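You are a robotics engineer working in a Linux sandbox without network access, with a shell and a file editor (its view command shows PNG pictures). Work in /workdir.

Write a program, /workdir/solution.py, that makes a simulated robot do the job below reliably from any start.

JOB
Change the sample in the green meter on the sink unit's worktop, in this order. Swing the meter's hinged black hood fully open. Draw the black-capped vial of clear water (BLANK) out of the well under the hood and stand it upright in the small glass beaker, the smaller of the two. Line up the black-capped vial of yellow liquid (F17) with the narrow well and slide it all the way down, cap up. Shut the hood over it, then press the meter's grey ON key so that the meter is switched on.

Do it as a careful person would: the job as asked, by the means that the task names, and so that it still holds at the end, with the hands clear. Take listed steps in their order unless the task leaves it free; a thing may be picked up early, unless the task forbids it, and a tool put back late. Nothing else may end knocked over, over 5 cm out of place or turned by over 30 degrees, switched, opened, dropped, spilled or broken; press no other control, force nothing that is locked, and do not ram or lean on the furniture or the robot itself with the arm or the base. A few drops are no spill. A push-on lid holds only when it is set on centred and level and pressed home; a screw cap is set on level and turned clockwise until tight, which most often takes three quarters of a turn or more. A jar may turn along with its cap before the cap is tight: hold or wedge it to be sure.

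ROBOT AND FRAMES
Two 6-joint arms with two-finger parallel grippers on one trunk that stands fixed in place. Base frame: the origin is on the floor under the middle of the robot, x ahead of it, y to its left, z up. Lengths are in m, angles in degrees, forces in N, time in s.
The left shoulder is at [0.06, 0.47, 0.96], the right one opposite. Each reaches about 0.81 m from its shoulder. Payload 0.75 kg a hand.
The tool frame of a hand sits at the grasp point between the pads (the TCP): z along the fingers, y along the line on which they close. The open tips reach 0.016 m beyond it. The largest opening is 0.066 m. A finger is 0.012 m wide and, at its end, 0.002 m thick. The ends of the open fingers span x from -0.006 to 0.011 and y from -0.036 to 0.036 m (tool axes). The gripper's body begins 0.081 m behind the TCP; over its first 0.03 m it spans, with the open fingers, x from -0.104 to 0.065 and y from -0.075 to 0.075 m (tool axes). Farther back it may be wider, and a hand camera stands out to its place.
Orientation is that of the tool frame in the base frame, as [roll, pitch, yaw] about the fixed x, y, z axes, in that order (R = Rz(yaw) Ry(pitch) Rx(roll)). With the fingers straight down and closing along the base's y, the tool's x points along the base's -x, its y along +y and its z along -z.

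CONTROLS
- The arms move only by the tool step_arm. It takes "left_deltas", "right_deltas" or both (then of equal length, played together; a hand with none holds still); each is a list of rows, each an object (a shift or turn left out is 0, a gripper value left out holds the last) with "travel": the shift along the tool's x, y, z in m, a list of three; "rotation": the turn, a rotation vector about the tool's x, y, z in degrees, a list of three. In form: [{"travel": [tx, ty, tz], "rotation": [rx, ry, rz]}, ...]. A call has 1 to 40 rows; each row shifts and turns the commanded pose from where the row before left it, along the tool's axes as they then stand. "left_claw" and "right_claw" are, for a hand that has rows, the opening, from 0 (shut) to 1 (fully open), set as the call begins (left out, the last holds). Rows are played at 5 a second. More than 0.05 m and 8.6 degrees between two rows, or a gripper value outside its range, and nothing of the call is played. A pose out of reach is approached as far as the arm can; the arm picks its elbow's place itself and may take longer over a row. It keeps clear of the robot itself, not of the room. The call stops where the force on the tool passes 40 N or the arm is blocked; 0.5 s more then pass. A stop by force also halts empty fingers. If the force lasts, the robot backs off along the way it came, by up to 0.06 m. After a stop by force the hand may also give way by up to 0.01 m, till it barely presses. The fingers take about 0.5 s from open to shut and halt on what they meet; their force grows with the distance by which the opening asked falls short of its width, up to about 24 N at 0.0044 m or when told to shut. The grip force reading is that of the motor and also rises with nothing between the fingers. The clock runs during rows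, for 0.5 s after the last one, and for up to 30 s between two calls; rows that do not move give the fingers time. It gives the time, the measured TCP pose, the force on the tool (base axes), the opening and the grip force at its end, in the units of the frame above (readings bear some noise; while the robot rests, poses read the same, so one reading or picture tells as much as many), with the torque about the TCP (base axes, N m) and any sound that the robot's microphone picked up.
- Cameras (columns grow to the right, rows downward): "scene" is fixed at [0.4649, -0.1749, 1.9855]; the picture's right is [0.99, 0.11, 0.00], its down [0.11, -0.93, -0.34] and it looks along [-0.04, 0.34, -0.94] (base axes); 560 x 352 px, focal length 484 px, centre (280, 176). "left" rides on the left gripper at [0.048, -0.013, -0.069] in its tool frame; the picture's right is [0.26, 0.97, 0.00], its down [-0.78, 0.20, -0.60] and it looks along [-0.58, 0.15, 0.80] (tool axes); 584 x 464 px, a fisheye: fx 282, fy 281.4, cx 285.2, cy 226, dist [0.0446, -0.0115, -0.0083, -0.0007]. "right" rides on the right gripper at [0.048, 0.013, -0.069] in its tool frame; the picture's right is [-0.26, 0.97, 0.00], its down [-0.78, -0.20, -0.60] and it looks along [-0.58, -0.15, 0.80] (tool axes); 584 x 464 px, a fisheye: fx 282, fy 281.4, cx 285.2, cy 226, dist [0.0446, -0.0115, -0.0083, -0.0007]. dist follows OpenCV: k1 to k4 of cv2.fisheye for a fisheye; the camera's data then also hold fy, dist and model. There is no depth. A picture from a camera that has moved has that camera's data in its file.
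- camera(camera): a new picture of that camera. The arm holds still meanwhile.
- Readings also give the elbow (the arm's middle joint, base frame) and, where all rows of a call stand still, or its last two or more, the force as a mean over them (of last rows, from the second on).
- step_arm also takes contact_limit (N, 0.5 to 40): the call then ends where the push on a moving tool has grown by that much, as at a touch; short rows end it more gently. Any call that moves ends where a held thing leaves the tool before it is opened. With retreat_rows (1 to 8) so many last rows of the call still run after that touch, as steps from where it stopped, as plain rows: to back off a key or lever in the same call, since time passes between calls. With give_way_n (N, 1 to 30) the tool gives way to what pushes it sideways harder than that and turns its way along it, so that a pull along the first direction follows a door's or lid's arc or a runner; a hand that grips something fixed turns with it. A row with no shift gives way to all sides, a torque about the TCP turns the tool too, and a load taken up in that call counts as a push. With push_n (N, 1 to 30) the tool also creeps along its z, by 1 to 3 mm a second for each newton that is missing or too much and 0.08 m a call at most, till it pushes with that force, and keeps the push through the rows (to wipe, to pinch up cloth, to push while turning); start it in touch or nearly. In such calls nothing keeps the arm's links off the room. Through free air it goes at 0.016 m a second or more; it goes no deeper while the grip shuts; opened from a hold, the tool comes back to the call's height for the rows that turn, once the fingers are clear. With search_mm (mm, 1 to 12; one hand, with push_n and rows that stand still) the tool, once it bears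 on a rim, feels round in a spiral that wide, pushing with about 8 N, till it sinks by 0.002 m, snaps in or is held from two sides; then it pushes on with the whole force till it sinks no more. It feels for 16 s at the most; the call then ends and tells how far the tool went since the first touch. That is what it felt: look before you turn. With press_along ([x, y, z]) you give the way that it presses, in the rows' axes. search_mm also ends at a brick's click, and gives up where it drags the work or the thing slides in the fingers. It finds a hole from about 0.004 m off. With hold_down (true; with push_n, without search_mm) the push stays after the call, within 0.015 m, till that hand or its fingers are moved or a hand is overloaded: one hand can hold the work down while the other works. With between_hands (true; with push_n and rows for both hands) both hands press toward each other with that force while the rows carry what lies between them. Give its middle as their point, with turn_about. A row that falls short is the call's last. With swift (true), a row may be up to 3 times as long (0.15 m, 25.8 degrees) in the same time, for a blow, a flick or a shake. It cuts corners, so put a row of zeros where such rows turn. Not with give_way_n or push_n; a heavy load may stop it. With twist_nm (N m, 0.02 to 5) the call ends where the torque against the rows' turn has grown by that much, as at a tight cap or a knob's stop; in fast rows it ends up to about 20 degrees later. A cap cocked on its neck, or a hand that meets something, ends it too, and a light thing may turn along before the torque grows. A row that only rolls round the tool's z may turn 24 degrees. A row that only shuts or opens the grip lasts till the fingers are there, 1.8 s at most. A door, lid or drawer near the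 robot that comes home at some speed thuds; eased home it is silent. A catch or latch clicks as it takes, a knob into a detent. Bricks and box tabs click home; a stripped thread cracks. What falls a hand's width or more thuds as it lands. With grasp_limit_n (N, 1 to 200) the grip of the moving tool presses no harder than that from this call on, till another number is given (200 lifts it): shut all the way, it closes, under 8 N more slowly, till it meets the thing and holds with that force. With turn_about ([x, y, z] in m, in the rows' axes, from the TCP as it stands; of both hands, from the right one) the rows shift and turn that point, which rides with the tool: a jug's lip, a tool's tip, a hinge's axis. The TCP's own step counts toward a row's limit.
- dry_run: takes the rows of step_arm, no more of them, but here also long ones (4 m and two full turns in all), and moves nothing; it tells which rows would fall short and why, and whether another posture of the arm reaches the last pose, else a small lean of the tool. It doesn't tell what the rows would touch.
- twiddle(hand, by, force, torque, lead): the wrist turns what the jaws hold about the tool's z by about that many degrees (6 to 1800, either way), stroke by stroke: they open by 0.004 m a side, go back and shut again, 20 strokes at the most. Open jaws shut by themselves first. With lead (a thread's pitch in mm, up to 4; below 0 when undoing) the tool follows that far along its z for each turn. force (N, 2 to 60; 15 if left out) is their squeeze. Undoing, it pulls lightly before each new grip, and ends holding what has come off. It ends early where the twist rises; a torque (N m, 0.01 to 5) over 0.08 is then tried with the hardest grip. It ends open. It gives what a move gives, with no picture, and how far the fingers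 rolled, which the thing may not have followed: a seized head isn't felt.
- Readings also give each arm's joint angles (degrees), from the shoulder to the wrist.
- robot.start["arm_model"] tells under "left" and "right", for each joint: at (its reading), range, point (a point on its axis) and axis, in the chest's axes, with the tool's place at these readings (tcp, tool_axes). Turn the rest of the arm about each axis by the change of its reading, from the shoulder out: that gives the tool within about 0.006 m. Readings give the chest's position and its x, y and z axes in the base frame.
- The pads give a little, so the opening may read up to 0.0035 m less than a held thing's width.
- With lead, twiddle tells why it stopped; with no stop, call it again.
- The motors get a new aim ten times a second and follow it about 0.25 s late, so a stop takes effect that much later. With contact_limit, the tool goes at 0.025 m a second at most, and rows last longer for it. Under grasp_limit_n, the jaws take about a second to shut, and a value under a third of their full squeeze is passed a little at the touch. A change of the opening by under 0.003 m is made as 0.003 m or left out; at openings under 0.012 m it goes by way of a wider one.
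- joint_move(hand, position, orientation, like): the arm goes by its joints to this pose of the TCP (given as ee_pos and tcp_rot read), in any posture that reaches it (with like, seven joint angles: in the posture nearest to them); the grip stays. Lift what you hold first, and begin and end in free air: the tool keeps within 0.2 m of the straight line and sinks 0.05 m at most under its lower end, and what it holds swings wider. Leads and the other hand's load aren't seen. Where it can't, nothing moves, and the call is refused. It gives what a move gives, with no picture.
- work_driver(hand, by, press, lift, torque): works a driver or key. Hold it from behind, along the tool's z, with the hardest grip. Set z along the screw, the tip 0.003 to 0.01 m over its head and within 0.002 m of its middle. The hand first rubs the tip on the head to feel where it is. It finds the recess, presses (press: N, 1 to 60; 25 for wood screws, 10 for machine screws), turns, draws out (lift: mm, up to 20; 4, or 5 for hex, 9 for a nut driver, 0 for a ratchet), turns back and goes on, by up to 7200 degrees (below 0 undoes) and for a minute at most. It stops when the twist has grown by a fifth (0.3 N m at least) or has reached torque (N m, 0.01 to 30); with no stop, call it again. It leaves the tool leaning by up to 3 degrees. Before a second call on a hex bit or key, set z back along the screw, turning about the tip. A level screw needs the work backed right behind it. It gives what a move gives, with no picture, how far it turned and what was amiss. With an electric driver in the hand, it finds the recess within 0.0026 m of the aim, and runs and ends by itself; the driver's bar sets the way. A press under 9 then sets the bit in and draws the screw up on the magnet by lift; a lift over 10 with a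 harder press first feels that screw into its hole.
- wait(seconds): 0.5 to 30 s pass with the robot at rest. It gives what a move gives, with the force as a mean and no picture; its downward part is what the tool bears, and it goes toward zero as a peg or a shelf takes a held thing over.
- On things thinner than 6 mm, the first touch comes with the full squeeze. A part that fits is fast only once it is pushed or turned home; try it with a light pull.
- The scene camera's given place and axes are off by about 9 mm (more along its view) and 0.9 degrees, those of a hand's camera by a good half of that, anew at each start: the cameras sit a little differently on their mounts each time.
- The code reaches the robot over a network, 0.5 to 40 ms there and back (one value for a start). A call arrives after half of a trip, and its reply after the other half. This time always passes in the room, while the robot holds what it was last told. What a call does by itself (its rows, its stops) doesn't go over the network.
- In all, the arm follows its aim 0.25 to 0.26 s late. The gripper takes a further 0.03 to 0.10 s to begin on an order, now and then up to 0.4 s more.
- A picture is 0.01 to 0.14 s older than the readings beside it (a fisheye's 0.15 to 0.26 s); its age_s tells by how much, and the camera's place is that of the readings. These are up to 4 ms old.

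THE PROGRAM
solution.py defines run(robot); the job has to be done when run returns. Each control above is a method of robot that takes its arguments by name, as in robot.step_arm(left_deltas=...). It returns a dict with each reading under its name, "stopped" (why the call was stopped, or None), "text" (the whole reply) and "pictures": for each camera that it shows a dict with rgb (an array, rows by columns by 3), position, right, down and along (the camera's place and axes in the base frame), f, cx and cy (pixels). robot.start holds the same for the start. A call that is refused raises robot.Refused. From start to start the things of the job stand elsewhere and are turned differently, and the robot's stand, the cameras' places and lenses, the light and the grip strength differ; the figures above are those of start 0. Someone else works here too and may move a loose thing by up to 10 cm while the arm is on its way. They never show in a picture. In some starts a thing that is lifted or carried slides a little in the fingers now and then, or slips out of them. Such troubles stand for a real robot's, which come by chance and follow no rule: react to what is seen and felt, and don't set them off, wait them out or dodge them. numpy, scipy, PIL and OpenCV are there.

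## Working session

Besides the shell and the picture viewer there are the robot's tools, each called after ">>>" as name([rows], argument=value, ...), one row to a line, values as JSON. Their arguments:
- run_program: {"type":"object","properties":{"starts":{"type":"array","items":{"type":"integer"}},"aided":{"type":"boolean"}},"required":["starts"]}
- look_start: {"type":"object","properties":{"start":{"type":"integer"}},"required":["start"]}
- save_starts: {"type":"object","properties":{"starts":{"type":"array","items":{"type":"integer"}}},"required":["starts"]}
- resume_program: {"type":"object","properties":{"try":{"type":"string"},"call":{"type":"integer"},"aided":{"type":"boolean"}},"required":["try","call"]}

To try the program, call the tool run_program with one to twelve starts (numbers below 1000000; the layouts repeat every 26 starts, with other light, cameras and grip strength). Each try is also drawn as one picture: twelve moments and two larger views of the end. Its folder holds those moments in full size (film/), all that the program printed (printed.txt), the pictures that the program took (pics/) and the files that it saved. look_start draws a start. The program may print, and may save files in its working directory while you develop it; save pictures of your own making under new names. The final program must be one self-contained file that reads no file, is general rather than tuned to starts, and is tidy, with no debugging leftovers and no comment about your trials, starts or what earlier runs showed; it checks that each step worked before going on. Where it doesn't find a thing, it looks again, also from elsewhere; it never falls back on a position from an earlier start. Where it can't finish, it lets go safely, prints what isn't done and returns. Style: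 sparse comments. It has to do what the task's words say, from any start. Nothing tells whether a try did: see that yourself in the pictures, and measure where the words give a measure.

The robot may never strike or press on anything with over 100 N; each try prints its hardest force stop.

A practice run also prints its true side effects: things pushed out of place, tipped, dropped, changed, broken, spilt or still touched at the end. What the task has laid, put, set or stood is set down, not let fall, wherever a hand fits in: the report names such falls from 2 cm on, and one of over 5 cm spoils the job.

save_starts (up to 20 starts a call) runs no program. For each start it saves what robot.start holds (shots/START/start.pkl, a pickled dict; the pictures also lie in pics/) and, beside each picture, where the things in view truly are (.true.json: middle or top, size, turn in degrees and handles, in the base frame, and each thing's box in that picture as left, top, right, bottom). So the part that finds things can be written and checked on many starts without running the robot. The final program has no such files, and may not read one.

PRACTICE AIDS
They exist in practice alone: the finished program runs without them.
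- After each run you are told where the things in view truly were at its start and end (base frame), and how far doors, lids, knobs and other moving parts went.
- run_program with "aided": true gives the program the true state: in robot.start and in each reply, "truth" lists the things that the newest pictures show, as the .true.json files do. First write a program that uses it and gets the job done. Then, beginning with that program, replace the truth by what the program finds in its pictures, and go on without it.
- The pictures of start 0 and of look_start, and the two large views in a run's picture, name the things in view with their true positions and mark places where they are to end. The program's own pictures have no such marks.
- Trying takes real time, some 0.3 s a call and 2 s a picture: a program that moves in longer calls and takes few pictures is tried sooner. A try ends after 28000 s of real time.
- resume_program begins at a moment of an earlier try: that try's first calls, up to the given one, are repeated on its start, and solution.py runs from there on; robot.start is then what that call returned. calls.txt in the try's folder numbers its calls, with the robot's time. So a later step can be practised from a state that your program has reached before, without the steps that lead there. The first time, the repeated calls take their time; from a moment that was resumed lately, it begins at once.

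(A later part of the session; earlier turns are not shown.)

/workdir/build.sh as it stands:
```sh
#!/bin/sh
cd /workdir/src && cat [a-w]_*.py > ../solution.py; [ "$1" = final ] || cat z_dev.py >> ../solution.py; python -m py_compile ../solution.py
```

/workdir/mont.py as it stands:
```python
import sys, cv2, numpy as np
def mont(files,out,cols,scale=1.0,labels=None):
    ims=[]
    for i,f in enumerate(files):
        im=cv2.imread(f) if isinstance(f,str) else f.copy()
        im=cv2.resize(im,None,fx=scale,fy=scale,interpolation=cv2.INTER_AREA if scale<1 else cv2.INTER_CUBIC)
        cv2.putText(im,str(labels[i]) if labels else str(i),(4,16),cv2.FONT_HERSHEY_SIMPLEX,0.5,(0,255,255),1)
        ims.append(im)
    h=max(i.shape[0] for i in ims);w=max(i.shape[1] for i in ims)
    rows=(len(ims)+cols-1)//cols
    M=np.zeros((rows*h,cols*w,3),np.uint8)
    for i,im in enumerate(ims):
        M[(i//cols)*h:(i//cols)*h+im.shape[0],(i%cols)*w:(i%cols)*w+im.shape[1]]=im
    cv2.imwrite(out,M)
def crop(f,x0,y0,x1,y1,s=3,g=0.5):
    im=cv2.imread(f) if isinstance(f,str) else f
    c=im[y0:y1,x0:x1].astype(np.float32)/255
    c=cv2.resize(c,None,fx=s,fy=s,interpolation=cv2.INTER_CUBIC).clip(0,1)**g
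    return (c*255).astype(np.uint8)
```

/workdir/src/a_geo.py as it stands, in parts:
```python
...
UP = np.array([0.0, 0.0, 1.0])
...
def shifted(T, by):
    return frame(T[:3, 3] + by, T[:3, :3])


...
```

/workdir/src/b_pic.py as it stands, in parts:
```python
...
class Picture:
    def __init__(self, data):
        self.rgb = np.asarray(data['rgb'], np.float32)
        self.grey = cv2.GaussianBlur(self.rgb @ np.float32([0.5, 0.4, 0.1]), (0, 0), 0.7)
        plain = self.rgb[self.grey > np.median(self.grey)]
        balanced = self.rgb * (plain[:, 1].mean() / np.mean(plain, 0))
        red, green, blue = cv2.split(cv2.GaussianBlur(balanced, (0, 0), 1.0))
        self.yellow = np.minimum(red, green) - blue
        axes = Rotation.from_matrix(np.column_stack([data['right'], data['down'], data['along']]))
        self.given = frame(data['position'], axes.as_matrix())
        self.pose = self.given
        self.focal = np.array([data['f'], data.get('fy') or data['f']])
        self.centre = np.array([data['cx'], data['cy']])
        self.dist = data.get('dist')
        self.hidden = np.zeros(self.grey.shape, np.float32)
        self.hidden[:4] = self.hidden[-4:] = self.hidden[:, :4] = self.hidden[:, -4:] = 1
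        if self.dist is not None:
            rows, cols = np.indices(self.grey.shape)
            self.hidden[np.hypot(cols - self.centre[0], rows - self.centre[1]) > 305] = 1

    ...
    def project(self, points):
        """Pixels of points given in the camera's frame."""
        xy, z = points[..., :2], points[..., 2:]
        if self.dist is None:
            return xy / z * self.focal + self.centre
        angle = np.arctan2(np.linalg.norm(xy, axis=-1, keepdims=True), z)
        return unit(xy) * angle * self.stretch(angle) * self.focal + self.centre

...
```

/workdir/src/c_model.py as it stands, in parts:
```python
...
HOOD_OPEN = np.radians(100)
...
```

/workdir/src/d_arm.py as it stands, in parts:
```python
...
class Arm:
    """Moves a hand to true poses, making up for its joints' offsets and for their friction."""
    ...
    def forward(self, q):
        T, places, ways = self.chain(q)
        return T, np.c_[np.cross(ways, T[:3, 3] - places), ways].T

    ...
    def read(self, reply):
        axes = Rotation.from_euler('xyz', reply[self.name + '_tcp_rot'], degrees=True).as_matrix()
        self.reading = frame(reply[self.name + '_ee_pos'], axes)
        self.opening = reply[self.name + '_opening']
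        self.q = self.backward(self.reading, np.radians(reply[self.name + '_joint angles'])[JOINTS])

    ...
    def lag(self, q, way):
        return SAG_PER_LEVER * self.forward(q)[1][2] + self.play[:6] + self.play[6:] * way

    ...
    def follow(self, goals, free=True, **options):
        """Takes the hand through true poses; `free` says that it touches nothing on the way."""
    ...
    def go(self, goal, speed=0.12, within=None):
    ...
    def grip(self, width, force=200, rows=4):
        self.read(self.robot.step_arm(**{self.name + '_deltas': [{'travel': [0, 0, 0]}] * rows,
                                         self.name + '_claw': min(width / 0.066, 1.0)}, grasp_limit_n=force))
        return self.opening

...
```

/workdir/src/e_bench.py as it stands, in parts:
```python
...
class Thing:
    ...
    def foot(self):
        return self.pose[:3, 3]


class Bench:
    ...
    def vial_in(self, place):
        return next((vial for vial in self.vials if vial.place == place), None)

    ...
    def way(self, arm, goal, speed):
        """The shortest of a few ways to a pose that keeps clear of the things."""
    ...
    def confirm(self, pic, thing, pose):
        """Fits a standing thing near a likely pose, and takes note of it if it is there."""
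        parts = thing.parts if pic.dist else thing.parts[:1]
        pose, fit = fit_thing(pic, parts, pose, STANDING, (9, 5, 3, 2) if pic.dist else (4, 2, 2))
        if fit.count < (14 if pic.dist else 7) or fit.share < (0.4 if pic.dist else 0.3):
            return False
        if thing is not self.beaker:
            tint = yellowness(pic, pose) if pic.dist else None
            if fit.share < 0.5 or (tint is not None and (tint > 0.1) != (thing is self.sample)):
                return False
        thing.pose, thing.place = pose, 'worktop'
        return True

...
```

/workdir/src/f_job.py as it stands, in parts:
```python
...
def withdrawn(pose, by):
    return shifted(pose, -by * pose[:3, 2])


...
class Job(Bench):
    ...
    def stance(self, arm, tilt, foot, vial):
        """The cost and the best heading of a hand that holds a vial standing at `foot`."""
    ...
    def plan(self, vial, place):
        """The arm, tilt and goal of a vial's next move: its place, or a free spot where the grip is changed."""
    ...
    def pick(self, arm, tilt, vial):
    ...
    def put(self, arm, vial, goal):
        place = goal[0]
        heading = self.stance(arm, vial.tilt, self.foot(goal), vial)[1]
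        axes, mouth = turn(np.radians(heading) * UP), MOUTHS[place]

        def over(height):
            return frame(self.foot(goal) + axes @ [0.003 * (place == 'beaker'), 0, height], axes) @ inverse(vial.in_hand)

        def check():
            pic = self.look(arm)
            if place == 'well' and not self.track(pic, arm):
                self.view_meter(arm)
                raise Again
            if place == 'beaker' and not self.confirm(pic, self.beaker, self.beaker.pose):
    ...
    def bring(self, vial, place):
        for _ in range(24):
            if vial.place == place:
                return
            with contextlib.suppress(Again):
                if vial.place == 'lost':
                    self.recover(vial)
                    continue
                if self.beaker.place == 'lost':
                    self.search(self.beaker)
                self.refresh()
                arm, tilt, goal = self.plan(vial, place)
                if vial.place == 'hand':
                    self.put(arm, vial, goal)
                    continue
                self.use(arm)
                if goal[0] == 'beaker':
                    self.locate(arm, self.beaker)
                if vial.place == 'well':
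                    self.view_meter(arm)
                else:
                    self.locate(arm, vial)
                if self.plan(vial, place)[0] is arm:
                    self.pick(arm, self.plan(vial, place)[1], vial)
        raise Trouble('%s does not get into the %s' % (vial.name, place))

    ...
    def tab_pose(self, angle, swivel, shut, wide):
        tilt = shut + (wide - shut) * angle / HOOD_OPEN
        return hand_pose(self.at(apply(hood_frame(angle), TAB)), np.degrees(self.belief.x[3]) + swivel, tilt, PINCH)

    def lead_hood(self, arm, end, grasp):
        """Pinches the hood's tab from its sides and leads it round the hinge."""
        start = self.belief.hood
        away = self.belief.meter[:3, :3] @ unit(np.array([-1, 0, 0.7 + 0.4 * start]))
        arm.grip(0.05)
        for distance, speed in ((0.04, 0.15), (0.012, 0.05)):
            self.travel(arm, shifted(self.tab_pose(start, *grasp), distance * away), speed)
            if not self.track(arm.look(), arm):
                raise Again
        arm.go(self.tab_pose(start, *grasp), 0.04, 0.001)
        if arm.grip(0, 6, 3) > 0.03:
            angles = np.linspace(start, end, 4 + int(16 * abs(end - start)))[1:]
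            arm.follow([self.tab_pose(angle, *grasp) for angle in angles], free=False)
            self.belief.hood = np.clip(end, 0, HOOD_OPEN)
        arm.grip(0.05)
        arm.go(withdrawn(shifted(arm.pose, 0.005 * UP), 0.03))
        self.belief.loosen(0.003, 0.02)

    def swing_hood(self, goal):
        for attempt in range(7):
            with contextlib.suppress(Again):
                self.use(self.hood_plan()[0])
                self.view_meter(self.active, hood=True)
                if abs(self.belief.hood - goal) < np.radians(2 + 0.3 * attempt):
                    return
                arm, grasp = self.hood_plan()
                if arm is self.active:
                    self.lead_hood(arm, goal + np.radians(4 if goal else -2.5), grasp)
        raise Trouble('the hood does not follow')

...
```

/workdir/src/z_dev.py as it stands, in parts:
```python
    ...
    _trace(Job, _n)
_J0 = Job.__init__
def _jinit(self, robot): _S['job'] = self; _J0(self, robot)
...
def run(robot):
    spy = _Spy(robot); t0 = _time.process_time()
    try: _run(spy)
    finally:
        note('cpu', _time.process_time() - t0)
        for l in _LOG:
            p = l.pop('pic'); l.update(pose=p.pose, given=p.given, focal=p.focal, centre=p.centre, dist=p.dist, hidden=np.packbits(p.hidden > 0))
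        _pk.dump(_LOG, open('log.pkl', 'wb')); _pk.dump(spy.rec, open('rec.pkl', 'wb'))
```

```bash
cd /workdir && cat nt.sh lib.py && ls runs | tail -20 && cat runs/015_start125/notes.txt | cut -c1-220 | head -120
```

```text
#!/bin/sh
# nt.sh run [pattern to drop]
grep -v "^ *true\|^ *fit\|^ *pic${2:+\|$2}" /workdir/runs/$1/notes.txt | sed 's/ dq .*//' | cut -c1-${3:-170}
import pickle, glob, os, sys, time
_src=''.join(open(f).read() for f in sorted(glob.glob('/workdir/src/[a-w]_*.py')))
exec(compile(_src,'src','exec'))
from mont import mont, crop
np.set_printoptions(precision=2, suppress=True, linewidth=170)
U = np.array([1000] * 3 + [57.3] * 3)
def topic(l):
    P=l['pose']; p=Picture(dict(rgb=l['rgb'],position=P[:3,3],right=P[:3,0],down=P[:3,1],along=P[:3,2],f=l['focal'][0],fy=l['focal'][1],cx=l['centre'][0],cy=l['centre'][1],dist=l['dist']))
    p.hidden=l['hidden'].astype(np.float32); return p
def big(p,s=3,g=0.5):
    return cv2.resize(((p.rgb[..., ::-1] / 255.) ** g * 255).astype(np.uint8), None, fx=s, fy=s, interpolation=cv2.INTER_CUBIC)
def dots(im,uv,s=3,c=(0,0,255),r=1):
    for u in np.reshape(uv,(-1,2)):
        if np.all(np.abs(u)<5000): cv2.circle(im, tuple(np.round((u + .5) * s - .5).astype(int)), r, c, -1)
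def wire(im,p,V,T,s=3,c=(0,0,255)):
    for a,b in itertools.combinations(V,2):
        if np.sum(np.abs(a-b)>1e-9)==1: dots(im,p.pixels(apply(T,a+(b-a)*np.linspace(0,1,14)[:,None])),s,c)
def getlog(run):
    L=pickle.load(open(f'/workdir/runs/{run}/log.pkl','rb'))
    F=[f for f in sorted(glob.glob(f"/workdir/runs/{run}/pics/*.png")) if '/000_' not in f]
    F=F[len(F)-len(L):]
    for l,f in zip(L,F):
        assert (l['arm'] or 'scene') in f
        l['rgb']=cv2.imread(f)[...,::-1]; h,w=l['rgb'].shape[:2]; l['hidden']=np.unpackbits(l['hidden'])[:h*w].reshape(h,w)
    return L
def show(run,idx,cols=4,scale=0.8,g=0.65,marks=True,win=None):
    L=getlog(run); ims=[]; idx=[i for i in idx if i<len(L)]
    for i in idx:
        im=big(topic(L[i]),2,g)
        if marks:
            for d in L[i]['dots']: dots(im,d,2,(0,255,0))
        ims.append(im if win is None else im[2*win[1]:2*win[3],2*win[0]:2*win[2]])
    mont(ims,'/workdir/v/a.png',cols,scale/2,idx)
007_start7
008_start4
009_start4
009_start9
010_start4
011_start4
012_start4
013_start4
014_start0
014_start1
014_start12
014_start2
014_start3
014_start5
015_start106
015_start110
015_start119
015_start120
015_start125
015_start127
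> survey ()  #0
  > refresh ()  #2
      true [('hood', [0.518, 0.095, 0.99], -0.0), ('beaker', [0.522, -0.168, 0.946], 0), ('vial', [0.5, -0.055, 0.945], 0), ('meter', [0.467, 0.095, 0.936], 0)]
    pic 0 None
        fit pic0 [54, 20, 20, 18, 5, 9, 4] [54, 20, 20, 18, 5, 25, 6] 0.88 sur 1 x [ -5.93   3.11 -10.89   0.89  -5.   -12.15   0.75] err [8.09 7.65 3.36 8.07 8.39 3.91 8.61]
      track True meter [457.41  96.78 911.09   0.69] hood 0.0
    see_meter -> True
      fit pic0 [24] [24] 1.00 x [-0.62  0.03 -0.14  0.   -0.    0.  ] err [0.71 0.55 1.99 0.   0.   0.  ]
    confirm -> True F17 vial worktop [491.4 -53.  911. ]
  see -> True F17 vial worktop [491.4 -53.  911. ]
      fit pic0 [23] [24] 0.96 x [ 0.53 -0.4  -0.29 -0.    0.   -0.  ] err [0.78 0.56 1.97 0.   0.   0.  ]
    confirm -> True small beaker worktop [ 514.5 -164.4  910.8]
  see -> True small beaker worktop [ 514.5 -164.4  910.8]
> swing_hood (1.745)  #3
  hood_plan -> (left, (0, 50, 55))
  > calibrate (left)  #3
    mv l 2 [ 362.5  469.2 1143.8] miss [-0.7   0.1  -0.5  -0.07  0.    0.13] F [1.2, 1.7, -3.9] op 0.0659 
      true [('hood', [0.518, 0.095, 0.99], -0.0), ('beaker', [0.522, -0.168, 0.946], 0), ('vial', [0.5, -0.055, 0.945], 0), ('meter', [0.467, 0.095, 0.936], 0)]
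    pic 1 left
    fit pic1 [56, 57] [59, 57] 0.97 x [ 0.65 -0.27 -3.65 -4.22 -8.19 -0.3 ] err [0.19 0.39 0.21 3.26 2.84 2.2 ]
  > view_meter (left, -0.03, 0.17)  #5
    mv l 12 [ 371.3  153.4 1133.1] miss [ 1.79  0.55 -1.49  0.13 -0.13  0.05] F [-11.6, 10.9, -11.6] op 0.0659 
        true [('hood', [0.518, 0.095, 0.99], -0.0), ('beaker', [0.522, -0.168, 0.946], 0), ('vial', [0.5, -0.055, 0.945], 0), ('meter', [0.467, 0.095, 0.936], 0)]
      pic 2 left
        fit pic2 [48, 5, 8, 7, 6, 15, 0] [91, 46, 18, 19, 18, 57, 0] 0.36 sur 5 x [ 10.65   0.33   0.24 -28.85  54.25 -28.43   4.76] err [1.01 1.06 0.89 5.45 5.58 3.03 7.86]
        fit pic2 [81, 43, 18, 19, 17, 30, 0] [95, 43, 18, 19, 17, 55, 0] 0.84 sur 1 x [-11.79  -0.21   0.96 -23.51  -2.62 -17.9   -2.84] err [0.53 0.71 0.46 3.58 2.83 1.67 6.31]
      track True meter [463.43  90.8  911.93   0.63] hood 0.0 dq [ 0.66 -0.55  0.59  0.96 -1.07 -0.26] rest [-0.07  0.07 -0.13 -0.03 -0.01 -0.01]
    see_meter -> True
  > view_meter (left, 0.02, 0.12)  #7
    mv l 5 [ 453.6  117.7 1083.9] miss [-3.38  0.26  1.72  0.08  0.13 -0.25] F [-15.7, 14.4, -10.2] op 0.0659 
        true [('hood', [0.518, 0.095, 0.99], -0.0), ('beaker', [0.522, -0.168, 0.946], 0), ('vial', [0.5, -0.055, 0.945], 0), ('meter', [0.467, 0.095, 0.936], 0)]
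      pic 3 left
        fit pic3 [59, 52, 8, 0, 29, 50, 0] [78, 52, 8, 0, 29, 88, 0] 0.78 sur 1 x [0.79 2.77 0.17 0.06 0.4  1.37 0.45] err [0.32 0.37 0.27 2.69 2.54 1.63 4.11]
      track True meter [468.24  94.18 911.49   0.26] hood 0.0 dq [-0.49 -0.48  0.58  1.61 -1.14 -1.76] rest [-0.2   0.33  0.09  0.    0.01 -0.  ]
    see_meter -> True
  > view_meter (left) {'hood': True} #9
    mv l 3 [ 428.1  147.  1093.5] miss [-0.91 -1.69 -1.67 -0.07  0.46  0.12] F [16.3, -14.0, 7.8] op 0.0659 
        true [('hood', [0.518, 0.095, 0.99], -0.0), ('beaker', [0.522, -0.168, 0.946], 0), ('vial', [0.5, -0.055, 0.945], 0), ('meter', [0.467, 0.095, 0.936], 0)]
      pic 4 left
        fit pic4 [72, 58, 22, 15, 25, 45, 0] [89, 58, 22, 15, 25, 76, 0] 0.83 sur 0 x [ 0.11 -0.29  0.05  0.2   1.12 -0.22  0.79] err [0.29 0.31 0.26 2.1  2.   1.23 5.09]
      track True meter [468.18  94.32 911.65   0.21] hood 0.0 dq [-0.52 -0.44  0.47  1.66 -1.02 -1.85] rest [-0.17  0.15  0.07 -0.01  0.03 -0.01]
    see_meter -> True
  hood_plan -> (left, (0, 50, 60))
  > lead_hood (left, 1.815, (0, 50, 60))  #11
    grip (0.05,) 0.0499 0.0
    mv l 7 [ 436.7   94.2 1038.4] miss [ 0.07 -0.76  0.12 -0.33  0.35 -0.1 ] F [-8.4, 17.3, -3.9] op 0.0499 
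      true [('hood', [0.518, 0.095, 0.99], -0.0), ('beaker', [0.522, -0.168, 0.946], 0), ('vial', [0.5, -0.055, 0.945], 0), ('meter', [0.467, 0.095, 0.936], 0)]
    pic 5 left
      fit pic5 [67, 67, 0, 0, 26, 61, 0] [67, 67, 0, 0, 26, 89, 0] 0.89 sur 2 x [ 0.99  1.43 -0.56  9.18  2.14  6.25 -4.81] err [0.13 0.19 0.11 1.8  1.62 1.42 4.35]
    track True meter [469.02  96.34 911.78   0.04] hood 0.0 dq [-0.93 -0.54  0.54  1.94 -0.88 -2.54] rest [-0.15  0.3  -0.08  0.07 -0.11  0.05]
    mv l 4 [ 460.4   96.3 1022.5] miss [ 2.04 -0.16  1.01 -0.36  0.11  0.5 ] F [-10.2, 14.9, -2.4] op 0.0499 
      true [('hood', [0.518, 0.095, 0.99], -0.0), ('beaker', [0.522, -0.168, 0.946], 0), ('vial', [0.5, -0.055, 0.945], 0), ('meter', [0.467, 0.095, 0.936], 0)]
    pic 6 left
      fit pic6 [62, 71, 0, 0, 29, 51, 0] [63, 71, 0, 0, 30, 99, 0] 0.81 sur 0 x [ 0.15 -0.25 -0.02  1.73 -0.08  0.25 -0.09] err [0.1  0.13 0.08 1.45 1.42 1.3  4.01]
    track True meter [468.98  96.44 911.79   0.02] hood 0.0 dq [-0.93 -0.53  0.53  1.93 -0.86 -2.58] rest [-0.07  0.13 -0.11  0.11 -0.1   0.06]
    mv l 3 [ 470.2   96.4 1015.6] miss [ 1.69 -0.3   0.1   0.02 -0.01 -0.07] F [-10.7, 13.1, -1.6] op 0.0499 
    mv l 1 [ 470.2   96.4 1015.6] miss [ 0.39 -0.6   0.36  0.22 -0.1  -0.04] F [11.7, -14.4, 0.4] op 0.0499 
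    grip (0, 6, 3) 0.0358 8.0
    mv l 32 [ 611.    96.5 1056.7] miss [-2.17  0.    5.48 -0.06 -0.26 -0.1 ] F [-20.1, 18.2, -2.5] op 0.0358 
    grip (0.05,) 0.0499 0.0
    mv l 3 [ 584.8   98.  1078.2] miss [ 0.25 -0.55 -3.83  0.46  0.29 -0.03] F [20.3, -21.1, 2.3] op 0.0499 
  hood_plan -> (left, (0, 50, 60))
  > view_meter (left) {'hood': True} #22
    mv l 8 [ 428.6  149.  1093.8] miss [-2.96  0.67  1.27 -0.05 -0.2   0.16] F [1.1, -2.2, -8.0] op 0.0499 
        true [('hood', [0.591, 0.095, 1.012], 95.7), ('vial', [0.52, 0.096, 0.957], 0), ('beaker', [0.522, -0.168, 0.946], 0), ('vial', [0.5, -0.055, 0.945], 0), ('meter', [0.468, 0.096, 0.936], 0)]
      pic 7 left
        fit pic7 [81, 56, 22, 14, 49, 27, 9] [111, 56, 22, 14, 62, 38, 11] 0.82 sur 0 x [ -0.91  -1.18   0.2   -2.14   1.12   6.71 -65.64] err [0.26 0.37 0.32 2.43 1.83 1.33 9.06]
      track True meter [469.31  97.11 911.73  -0.35] hood 96.2 dq [-0.92 -0.54  0.54  1.97 -0.86 -2.57] rest [-0.11 -0.1   0.07 -0.05  0.01  0.03]
    see_meter -> True
  hood_plan -> (left, (0, 50, 60))
  > lead_hood (left, 1.815, (0, 50, 60))  #24
    grip (0.05,) 0.0499 0.0
    mv l 8 [ 577.    96.5 1095.8] miss [ 0.74 -0.31  2.46 -0.34 -0.13 -0.03] F [-16.9, 19.9, -8.5] op 0.0499 
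      true [('hood', [0.591, 0.095, 1.012], 95.7), ('beaker', [0.522, -0.168, 0.946], 0), ('vial', [0.5, -0.055, 0.945], 0), ('meter', [0.468, 0.096, 0.936], 0)]
    pic 8 left
      fit pic8 [0, 0, 0, 0, 0, 61, 30] [0, 0, 0, 0, 0, 61, 30] 1.00 sur 1 x [ 0.79 -0.9  -0.32  0.41  0.7  -1.68 -6.78] err [0.57 0.2  0.16 2.73 4.21 3.32 5.55]
    track True meter [468.66  97.53 911.48  -0.28] hood 96.2 dq [-0.91 -0.6   0.67  1.98 -0.91 -2.54] rest [ 0.37 -0.37 -0.21 -0.01  0.01  0.02]
    mv l 4 [ 592.8   96.9 1072.9] miss [ 1.63  0.4  -0.69  0.17  0.22 -0.  ] F [-18.1, 17.3, -5.2] op 0.0499 
      true [('hood', [0.591, 0.095, 1.012], 95.7), ('beaker', [0.522, -0.168, 0.946], 0), ('vial', [0.5, -0.055, 0.945], 0), ('meter', [0.468, 0.096, 0.936], 0)]
    pic 9 left
      fit pic9 [0, 0, 0, 0, 0, 88, 38] [0, 0, 0, 0, 0, 94, 38] 0.95 sur 0 x [ 0.18  0.25 -0.2  -0.8   1.57 -0.67 -9.05] err [0.43 0.06 0.14 1.58 4.03 2.57 4.49]
    track True meter [468.53  97.31 911.32  -0.29] hood 96.2 dq [-0.91 -0.58  0.69  2.01 -0.93 -2.53] rest [ 0.44 -0.2  -0.28 -0.04  0.07 -0.01]
    mv l 3 [ 599.8   96.7 1063. ] miss [-0.12 -0.27  1.62 -0.01 -0.09  0.03] F [-13.5, 13.0, -0.9] op 0.0499 
    grip (0, 6, 3) 0.0358 8.3
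    mv l 5 [ 610.6   96.6 1056.2] miss [-2.5  -1.4   5.   -0.03 -0.13 -0.04] F [-21.9, 18.2, 1.2] op 0.0357 
    grip (0.05,) 0.0498 0.2
    mv l 3 [ 584.6   97.6 1078.8] miss [ 1.75  0.29 -8.48  0.37  0.48  0.11] F [19.5, -19.7, 2.0] op 0.0498 
  hood_plan -> (left, (0, 50, 60))
  > view_meter (left) {'hood': True} #34
    mv l 8 [ 428.2  149.7 1093.3] miss [ 0.13 -0.65  5.67 -0.39 -0.92 -0.3 ] F [6.5, -6.9, -1.2] op 0.0498 
        true [('hood', [0.594, 0.095, 1.01], 98.6), ('vial', [0.521, 0.096, 0.957], 0), ('beaker', [0.522, -0.168, 0.946], 0), ('vial', [0.5, -0.055, 0.945], 0), ('meter', [0.468, 0.097, 0.936], 0)]
      pic 10 left
        fit pic10 [74, 55, 22, 11, 51, 25, 13] [106, 55, 22, 11, 63, 34, 13] 0.83 sur 1 x [-1.71 -1.72  0.12  0.04 -1.22 15.17 64.54] err [0.28 0.39 0.33 2.49 1.95 1.41 9.23]
      track True meter [469.44  98.29 911.34  -1.13] hood 98.7 dq [-0.91 -0.58  0.68  2.   -0.94 -2.55] rest [ 0.08 -0.25 -0.04 -0.01 -0.02  0.02]
    see_meter -> True
> bring (the BLANK vial, beaker)  #36
  > refresh ()  #36
      true [('hood', [0.594, 0.095, 1.01], 98.6), ('vial', [0.521, 0.096, 0.957], 0), ('beaker', [0.522, -0.168, 0.946], 0), ('vial', [0.5, -0.055, 0.945], 0), ('meter', [0.468, 0.097, 0.936], 0)]
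    pic 11 None
        fit pic11 [57, 18, 20, 18, 26, 18, 7] [57, 18, 20, 18, 28, 23, 7] 0.96 sur 0 x [-0.11 -2.22  1.3   1.95  0.41 -1.26 -7.26] err [5.81 4.74 2.26 4.97 5.99 2.86 8.15]
      track True meter [469.51  98.72 911.29  -1.05] hood 98.7
    see_meter -> True
        fit pic11 [21] [24] 0.88 x [ 0.26 -0.39 -0.25  0.    0.    0.  ] err [0.77 0.55 1.97 0.   0.   0.  ]
      confirm -> True small beaker worktop [ 522.8 -165.8  911. ]
    see -> True small beaker worktop [ 522.8 -165.8  911. ]
        fit pic11 [24] [24] 1.00 x [-1.37 -0.78 -0.15  0.   -0.    0.  ] err [0.71 0.55 1.99 0.   0.   0.  ]
      confirm -> True F17 vial worktop [501.  -53.7 911.1]
    see -> True F17 vial worktop [501.  -53.7 911.1]
  plan -> (left, 35, (worktop, [411.4  -4.4 911.3])) BLANK vial well None
  > view_meter (left)  #37
    mv l 2 [ 429.   150.7 1093.3] miss [ 0.07  0.48  0.27  0.25 -0.07  0.18] F [-5.3, 4.5, -1.1] op 0.0498 
        true [('hood', [0.594, 0.095, 1.01], 98.6), ('vial', [0.521, 0.096, 0.957], 0), ('beaker', [0.522, -0.168, 0.946], 0), ('vial', [0.5, -0.055, 0.945], 0), ('meter', [0.468, 0.097, 0.936], 0)]
      pic 12 left
        fit pic12 [76, 56, 22, 13, 51, 29, 13] [111, 56, 22, 13, 63, 39, 13] 0.82 sur 0 x [-0.33  0.12  0.2  -0.47 -0.24  0.01  1.6 ] err [0.2  0.27 0.25 1.83 1.42 1.04 6.28]
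      track True meter [469.79  99.   911.25  -1.02] hood 98.7 dq [-0.99 -0.62  0.73  2.   -0.96 -2.55] rest [-0.28 -0.06  0.14 -0.04 -0.03  0.05]
    see_meter -> True
  plan -> (left, 35, (worktop, [411.7  -4.4 911.3])) BLANK vial well None
  plan -> (left, 35, (worktop, [411.7  -4.4 911.3])) BLANK vial well None
  > pick (left, 35, the BLANK vial)  #39
    grip (0.042,) 0.0418 0.2
```

```bash
cd /workdir && python - <<'E'
import re
def sub(f,a,b,n=1):
    s=open(f).read(); assert a in s,(f,a); open(f,'w').write(s.replace(a,b) if n==0 else s.replace(a,b,n))
sub('src/b_pic.py',"        self.dist = data.get('dist')\n","        self.dist = data.get('dist')\n        self.from_hand = self.dist is not None\n")
sub('src/b_pic.py',"        if self.dist is not None:\n","        if self.from_hand:\n",0)
sub('src/b_pic.py',"        if self.dist is None:\n","        if not self.from_hand:\n",0)
sub('src/e_bench.py',"if pic.dist else","if pic.from_hand else",0)
sub('src/f_job.py',"""            angles = np.linspace(start, end, 4 + int(16 * abs(end - start)))[1:]
            arm.follow([self.tab_pose(angle, *grasp) for angle in angles], free=False)
            self.belief.hood = np.clip(end, 0, HOOD_OPEN)
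        arm.grip(0.05)
        arm.go(withdrawn(shifted(arm.pose, 0.005 * UP), 0.03))
""","""            path = [self.tab_pose(angle, *grasp) for angle in np.linspace(start, end, 4 + int(16 * abs(end - start)))]
            arm.follow(path[1:-2])
            arm.follow(path[-2:], free=False)
            self.belief.hood = np.clip(end, 0, HOOD_OPEN)
        arm.grip(0.05)
        arm.go(withdrawn(shifted(arm.pose, 0.015 * UP), 0.003), 0.05)
        arm.go(withdrawn(arm.pose, 0.02))
""")
sub('src/f_job.py',"goal + np.radians(4 if goal else -2.5), grasp)","goal + np.radians(1.5 + 0.5 * attempt) * (1 if goal else -1), grasp)")
sub('src/f_job.py',"""                if self.plan(vial, place)[0] is arm:
                    self.pick(arm, self.plan(vial, place)[1], vial)
""","""                taker, tilt, _ = self.plan(vial, place)
                if taker is arm:
                    self.pick(arm, tilt, vial)
""")
sub('src/f_job.py',"""        heading = self.stance(arm, vial.tilt, self.foot(goal), vial)[1]
""","""        heading = self.stance(arm, vial.tilt, self.foot(goal), vial)[1]
        if heading is None:
            raise Again
""")
sub('src/z_dev.py',"_J0 = Job.__init__","""_LEARN = []
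_L0 = Arm.learn
def _learn(s, way):
    _LEARN.append((s.name, s.q.copy(), s.command.copy(), way.copy(), s.forward(s.q)[1][2].copy(), s.lag(s.q, way), bool(_S['job'].vial_in('hand')))); _L0(s, way)
Arm.learn = _learn
_J0 = Job.__init__""")
sub('src/z_dev.py',"_pk.dump(_LOG,","_pk.dump(_LEARN, open('learn.pkl', 'wb')); _pk.dump(_LOG,")
E
grep -n "pic.dist\|self.dist" src/*.py; ./build.sh
```

```text
src/b_pic.py:16:        self.dist = data.get('dist')
src/b_pic.py:17:        self.from_hand = self.dist is not None
src/b_pic.py:25:        return 1 + sum(k * np.minimum(angle, 1.25) ** (2 * i + 2) for i, k in enumerate(self.dist))
```

>>> run_program(starts=[125], aided=true)

```text
start 125: the program ran to its end; ended at 322 s after 206 calls; force stops 0; side effects: none; picture: runs/016_start125/film.png
truly, at the start (base frame, m): meter hood middle [0.518, 0.095, 0.99], turned to -0.0 degrees (shut 0.0, open 100.0); small beaker middle [0.522, -0.168, 0.946], turned 69.0 degrees; sample vial middle [0.5, -0.055, 0.945], turned 90.0 degrees; meter power key middle [0.385, 0.115, 0.963], slid to -0.0 (shut 0.0, open 0.002); meter read key middle [0.385, 0.075, 0.963], slid to -0.0 (shut 0.0, open 0.002); vial cap middle [0.5, -0.055, 0.977], turned 90.0 degrees; turbidity meter middle [0.467, 0.095, 0.936], turned 0.0 degrees; sponge middle [0.4, -0.3, 0.926]
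truly, at the end (base frame, m): meter hood middle [0.518, 0.096, 0.991], turned to 1.2 degrees (shut 0.0, open 100.0); sample vial middle [0.524, -0.165, 0.948], turned 56.0 degrees; small beaker middle [0.522, -0.168, 0.946], turned 69.0 degrees; meter power key middle [0.385, 0.116, 0.963], slid to -0.0 (shut 0.0, open 0.002); sponge middle [0.4, -0.3, 0.926]; dish cloth middle [0.534, 0.603, 0.851], its own corners [[0.665, 0.479, 0.851], [0.662, 0.717, 0.853], [0.418, 0.718, 0.851], [0.422, 0.481, 0.852]], 100% lying open; vial cap middle [0.524, -0.165, 0.98], turned 56.0 degrees; waste jug middle [0.661, -0.254, 0.982], turned 100.0 degrees; tap spout middle [0.75, -0.652, 1.182], turned to 0.0 degrees (shut 0.0, open 60.0); meter read key middle [0.385, 0.076, 0.963], slid to -0.0 (shut 0.0, open 0.002); turbidity meter middle [0.468, 0.096, 0.936], turned 0.0 degrees
truly, parts that move: meter hood turns from 0 (shut) to 100 (open) degrees: -0 at the start, -0 to 100 on the way, 1.2 at the end; meter power key slides from 0 (shut) to 2 (open) mm: -0 at the start, -0 to 2 on the way, -0 at the end; meter read key slides from 0 (shut) to 2 (open) mm: -0 at the start, -0 to -0 on the way, -0 at the end; top sink unit drawer slides from 0 (shut) to 475 (open) mm: 0 at the start, 0 to 0 on the way, 0 at the end; tap spout turns from 0 (shut) to 60 (open) degrees: 0 at the start, 0 to 0 on the way, 0 at the end; second sink unit drawer slides from 0 (shut) to 475 (open) mm: 0 at the start, 0 to 0 on the way, 0 at the end
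```

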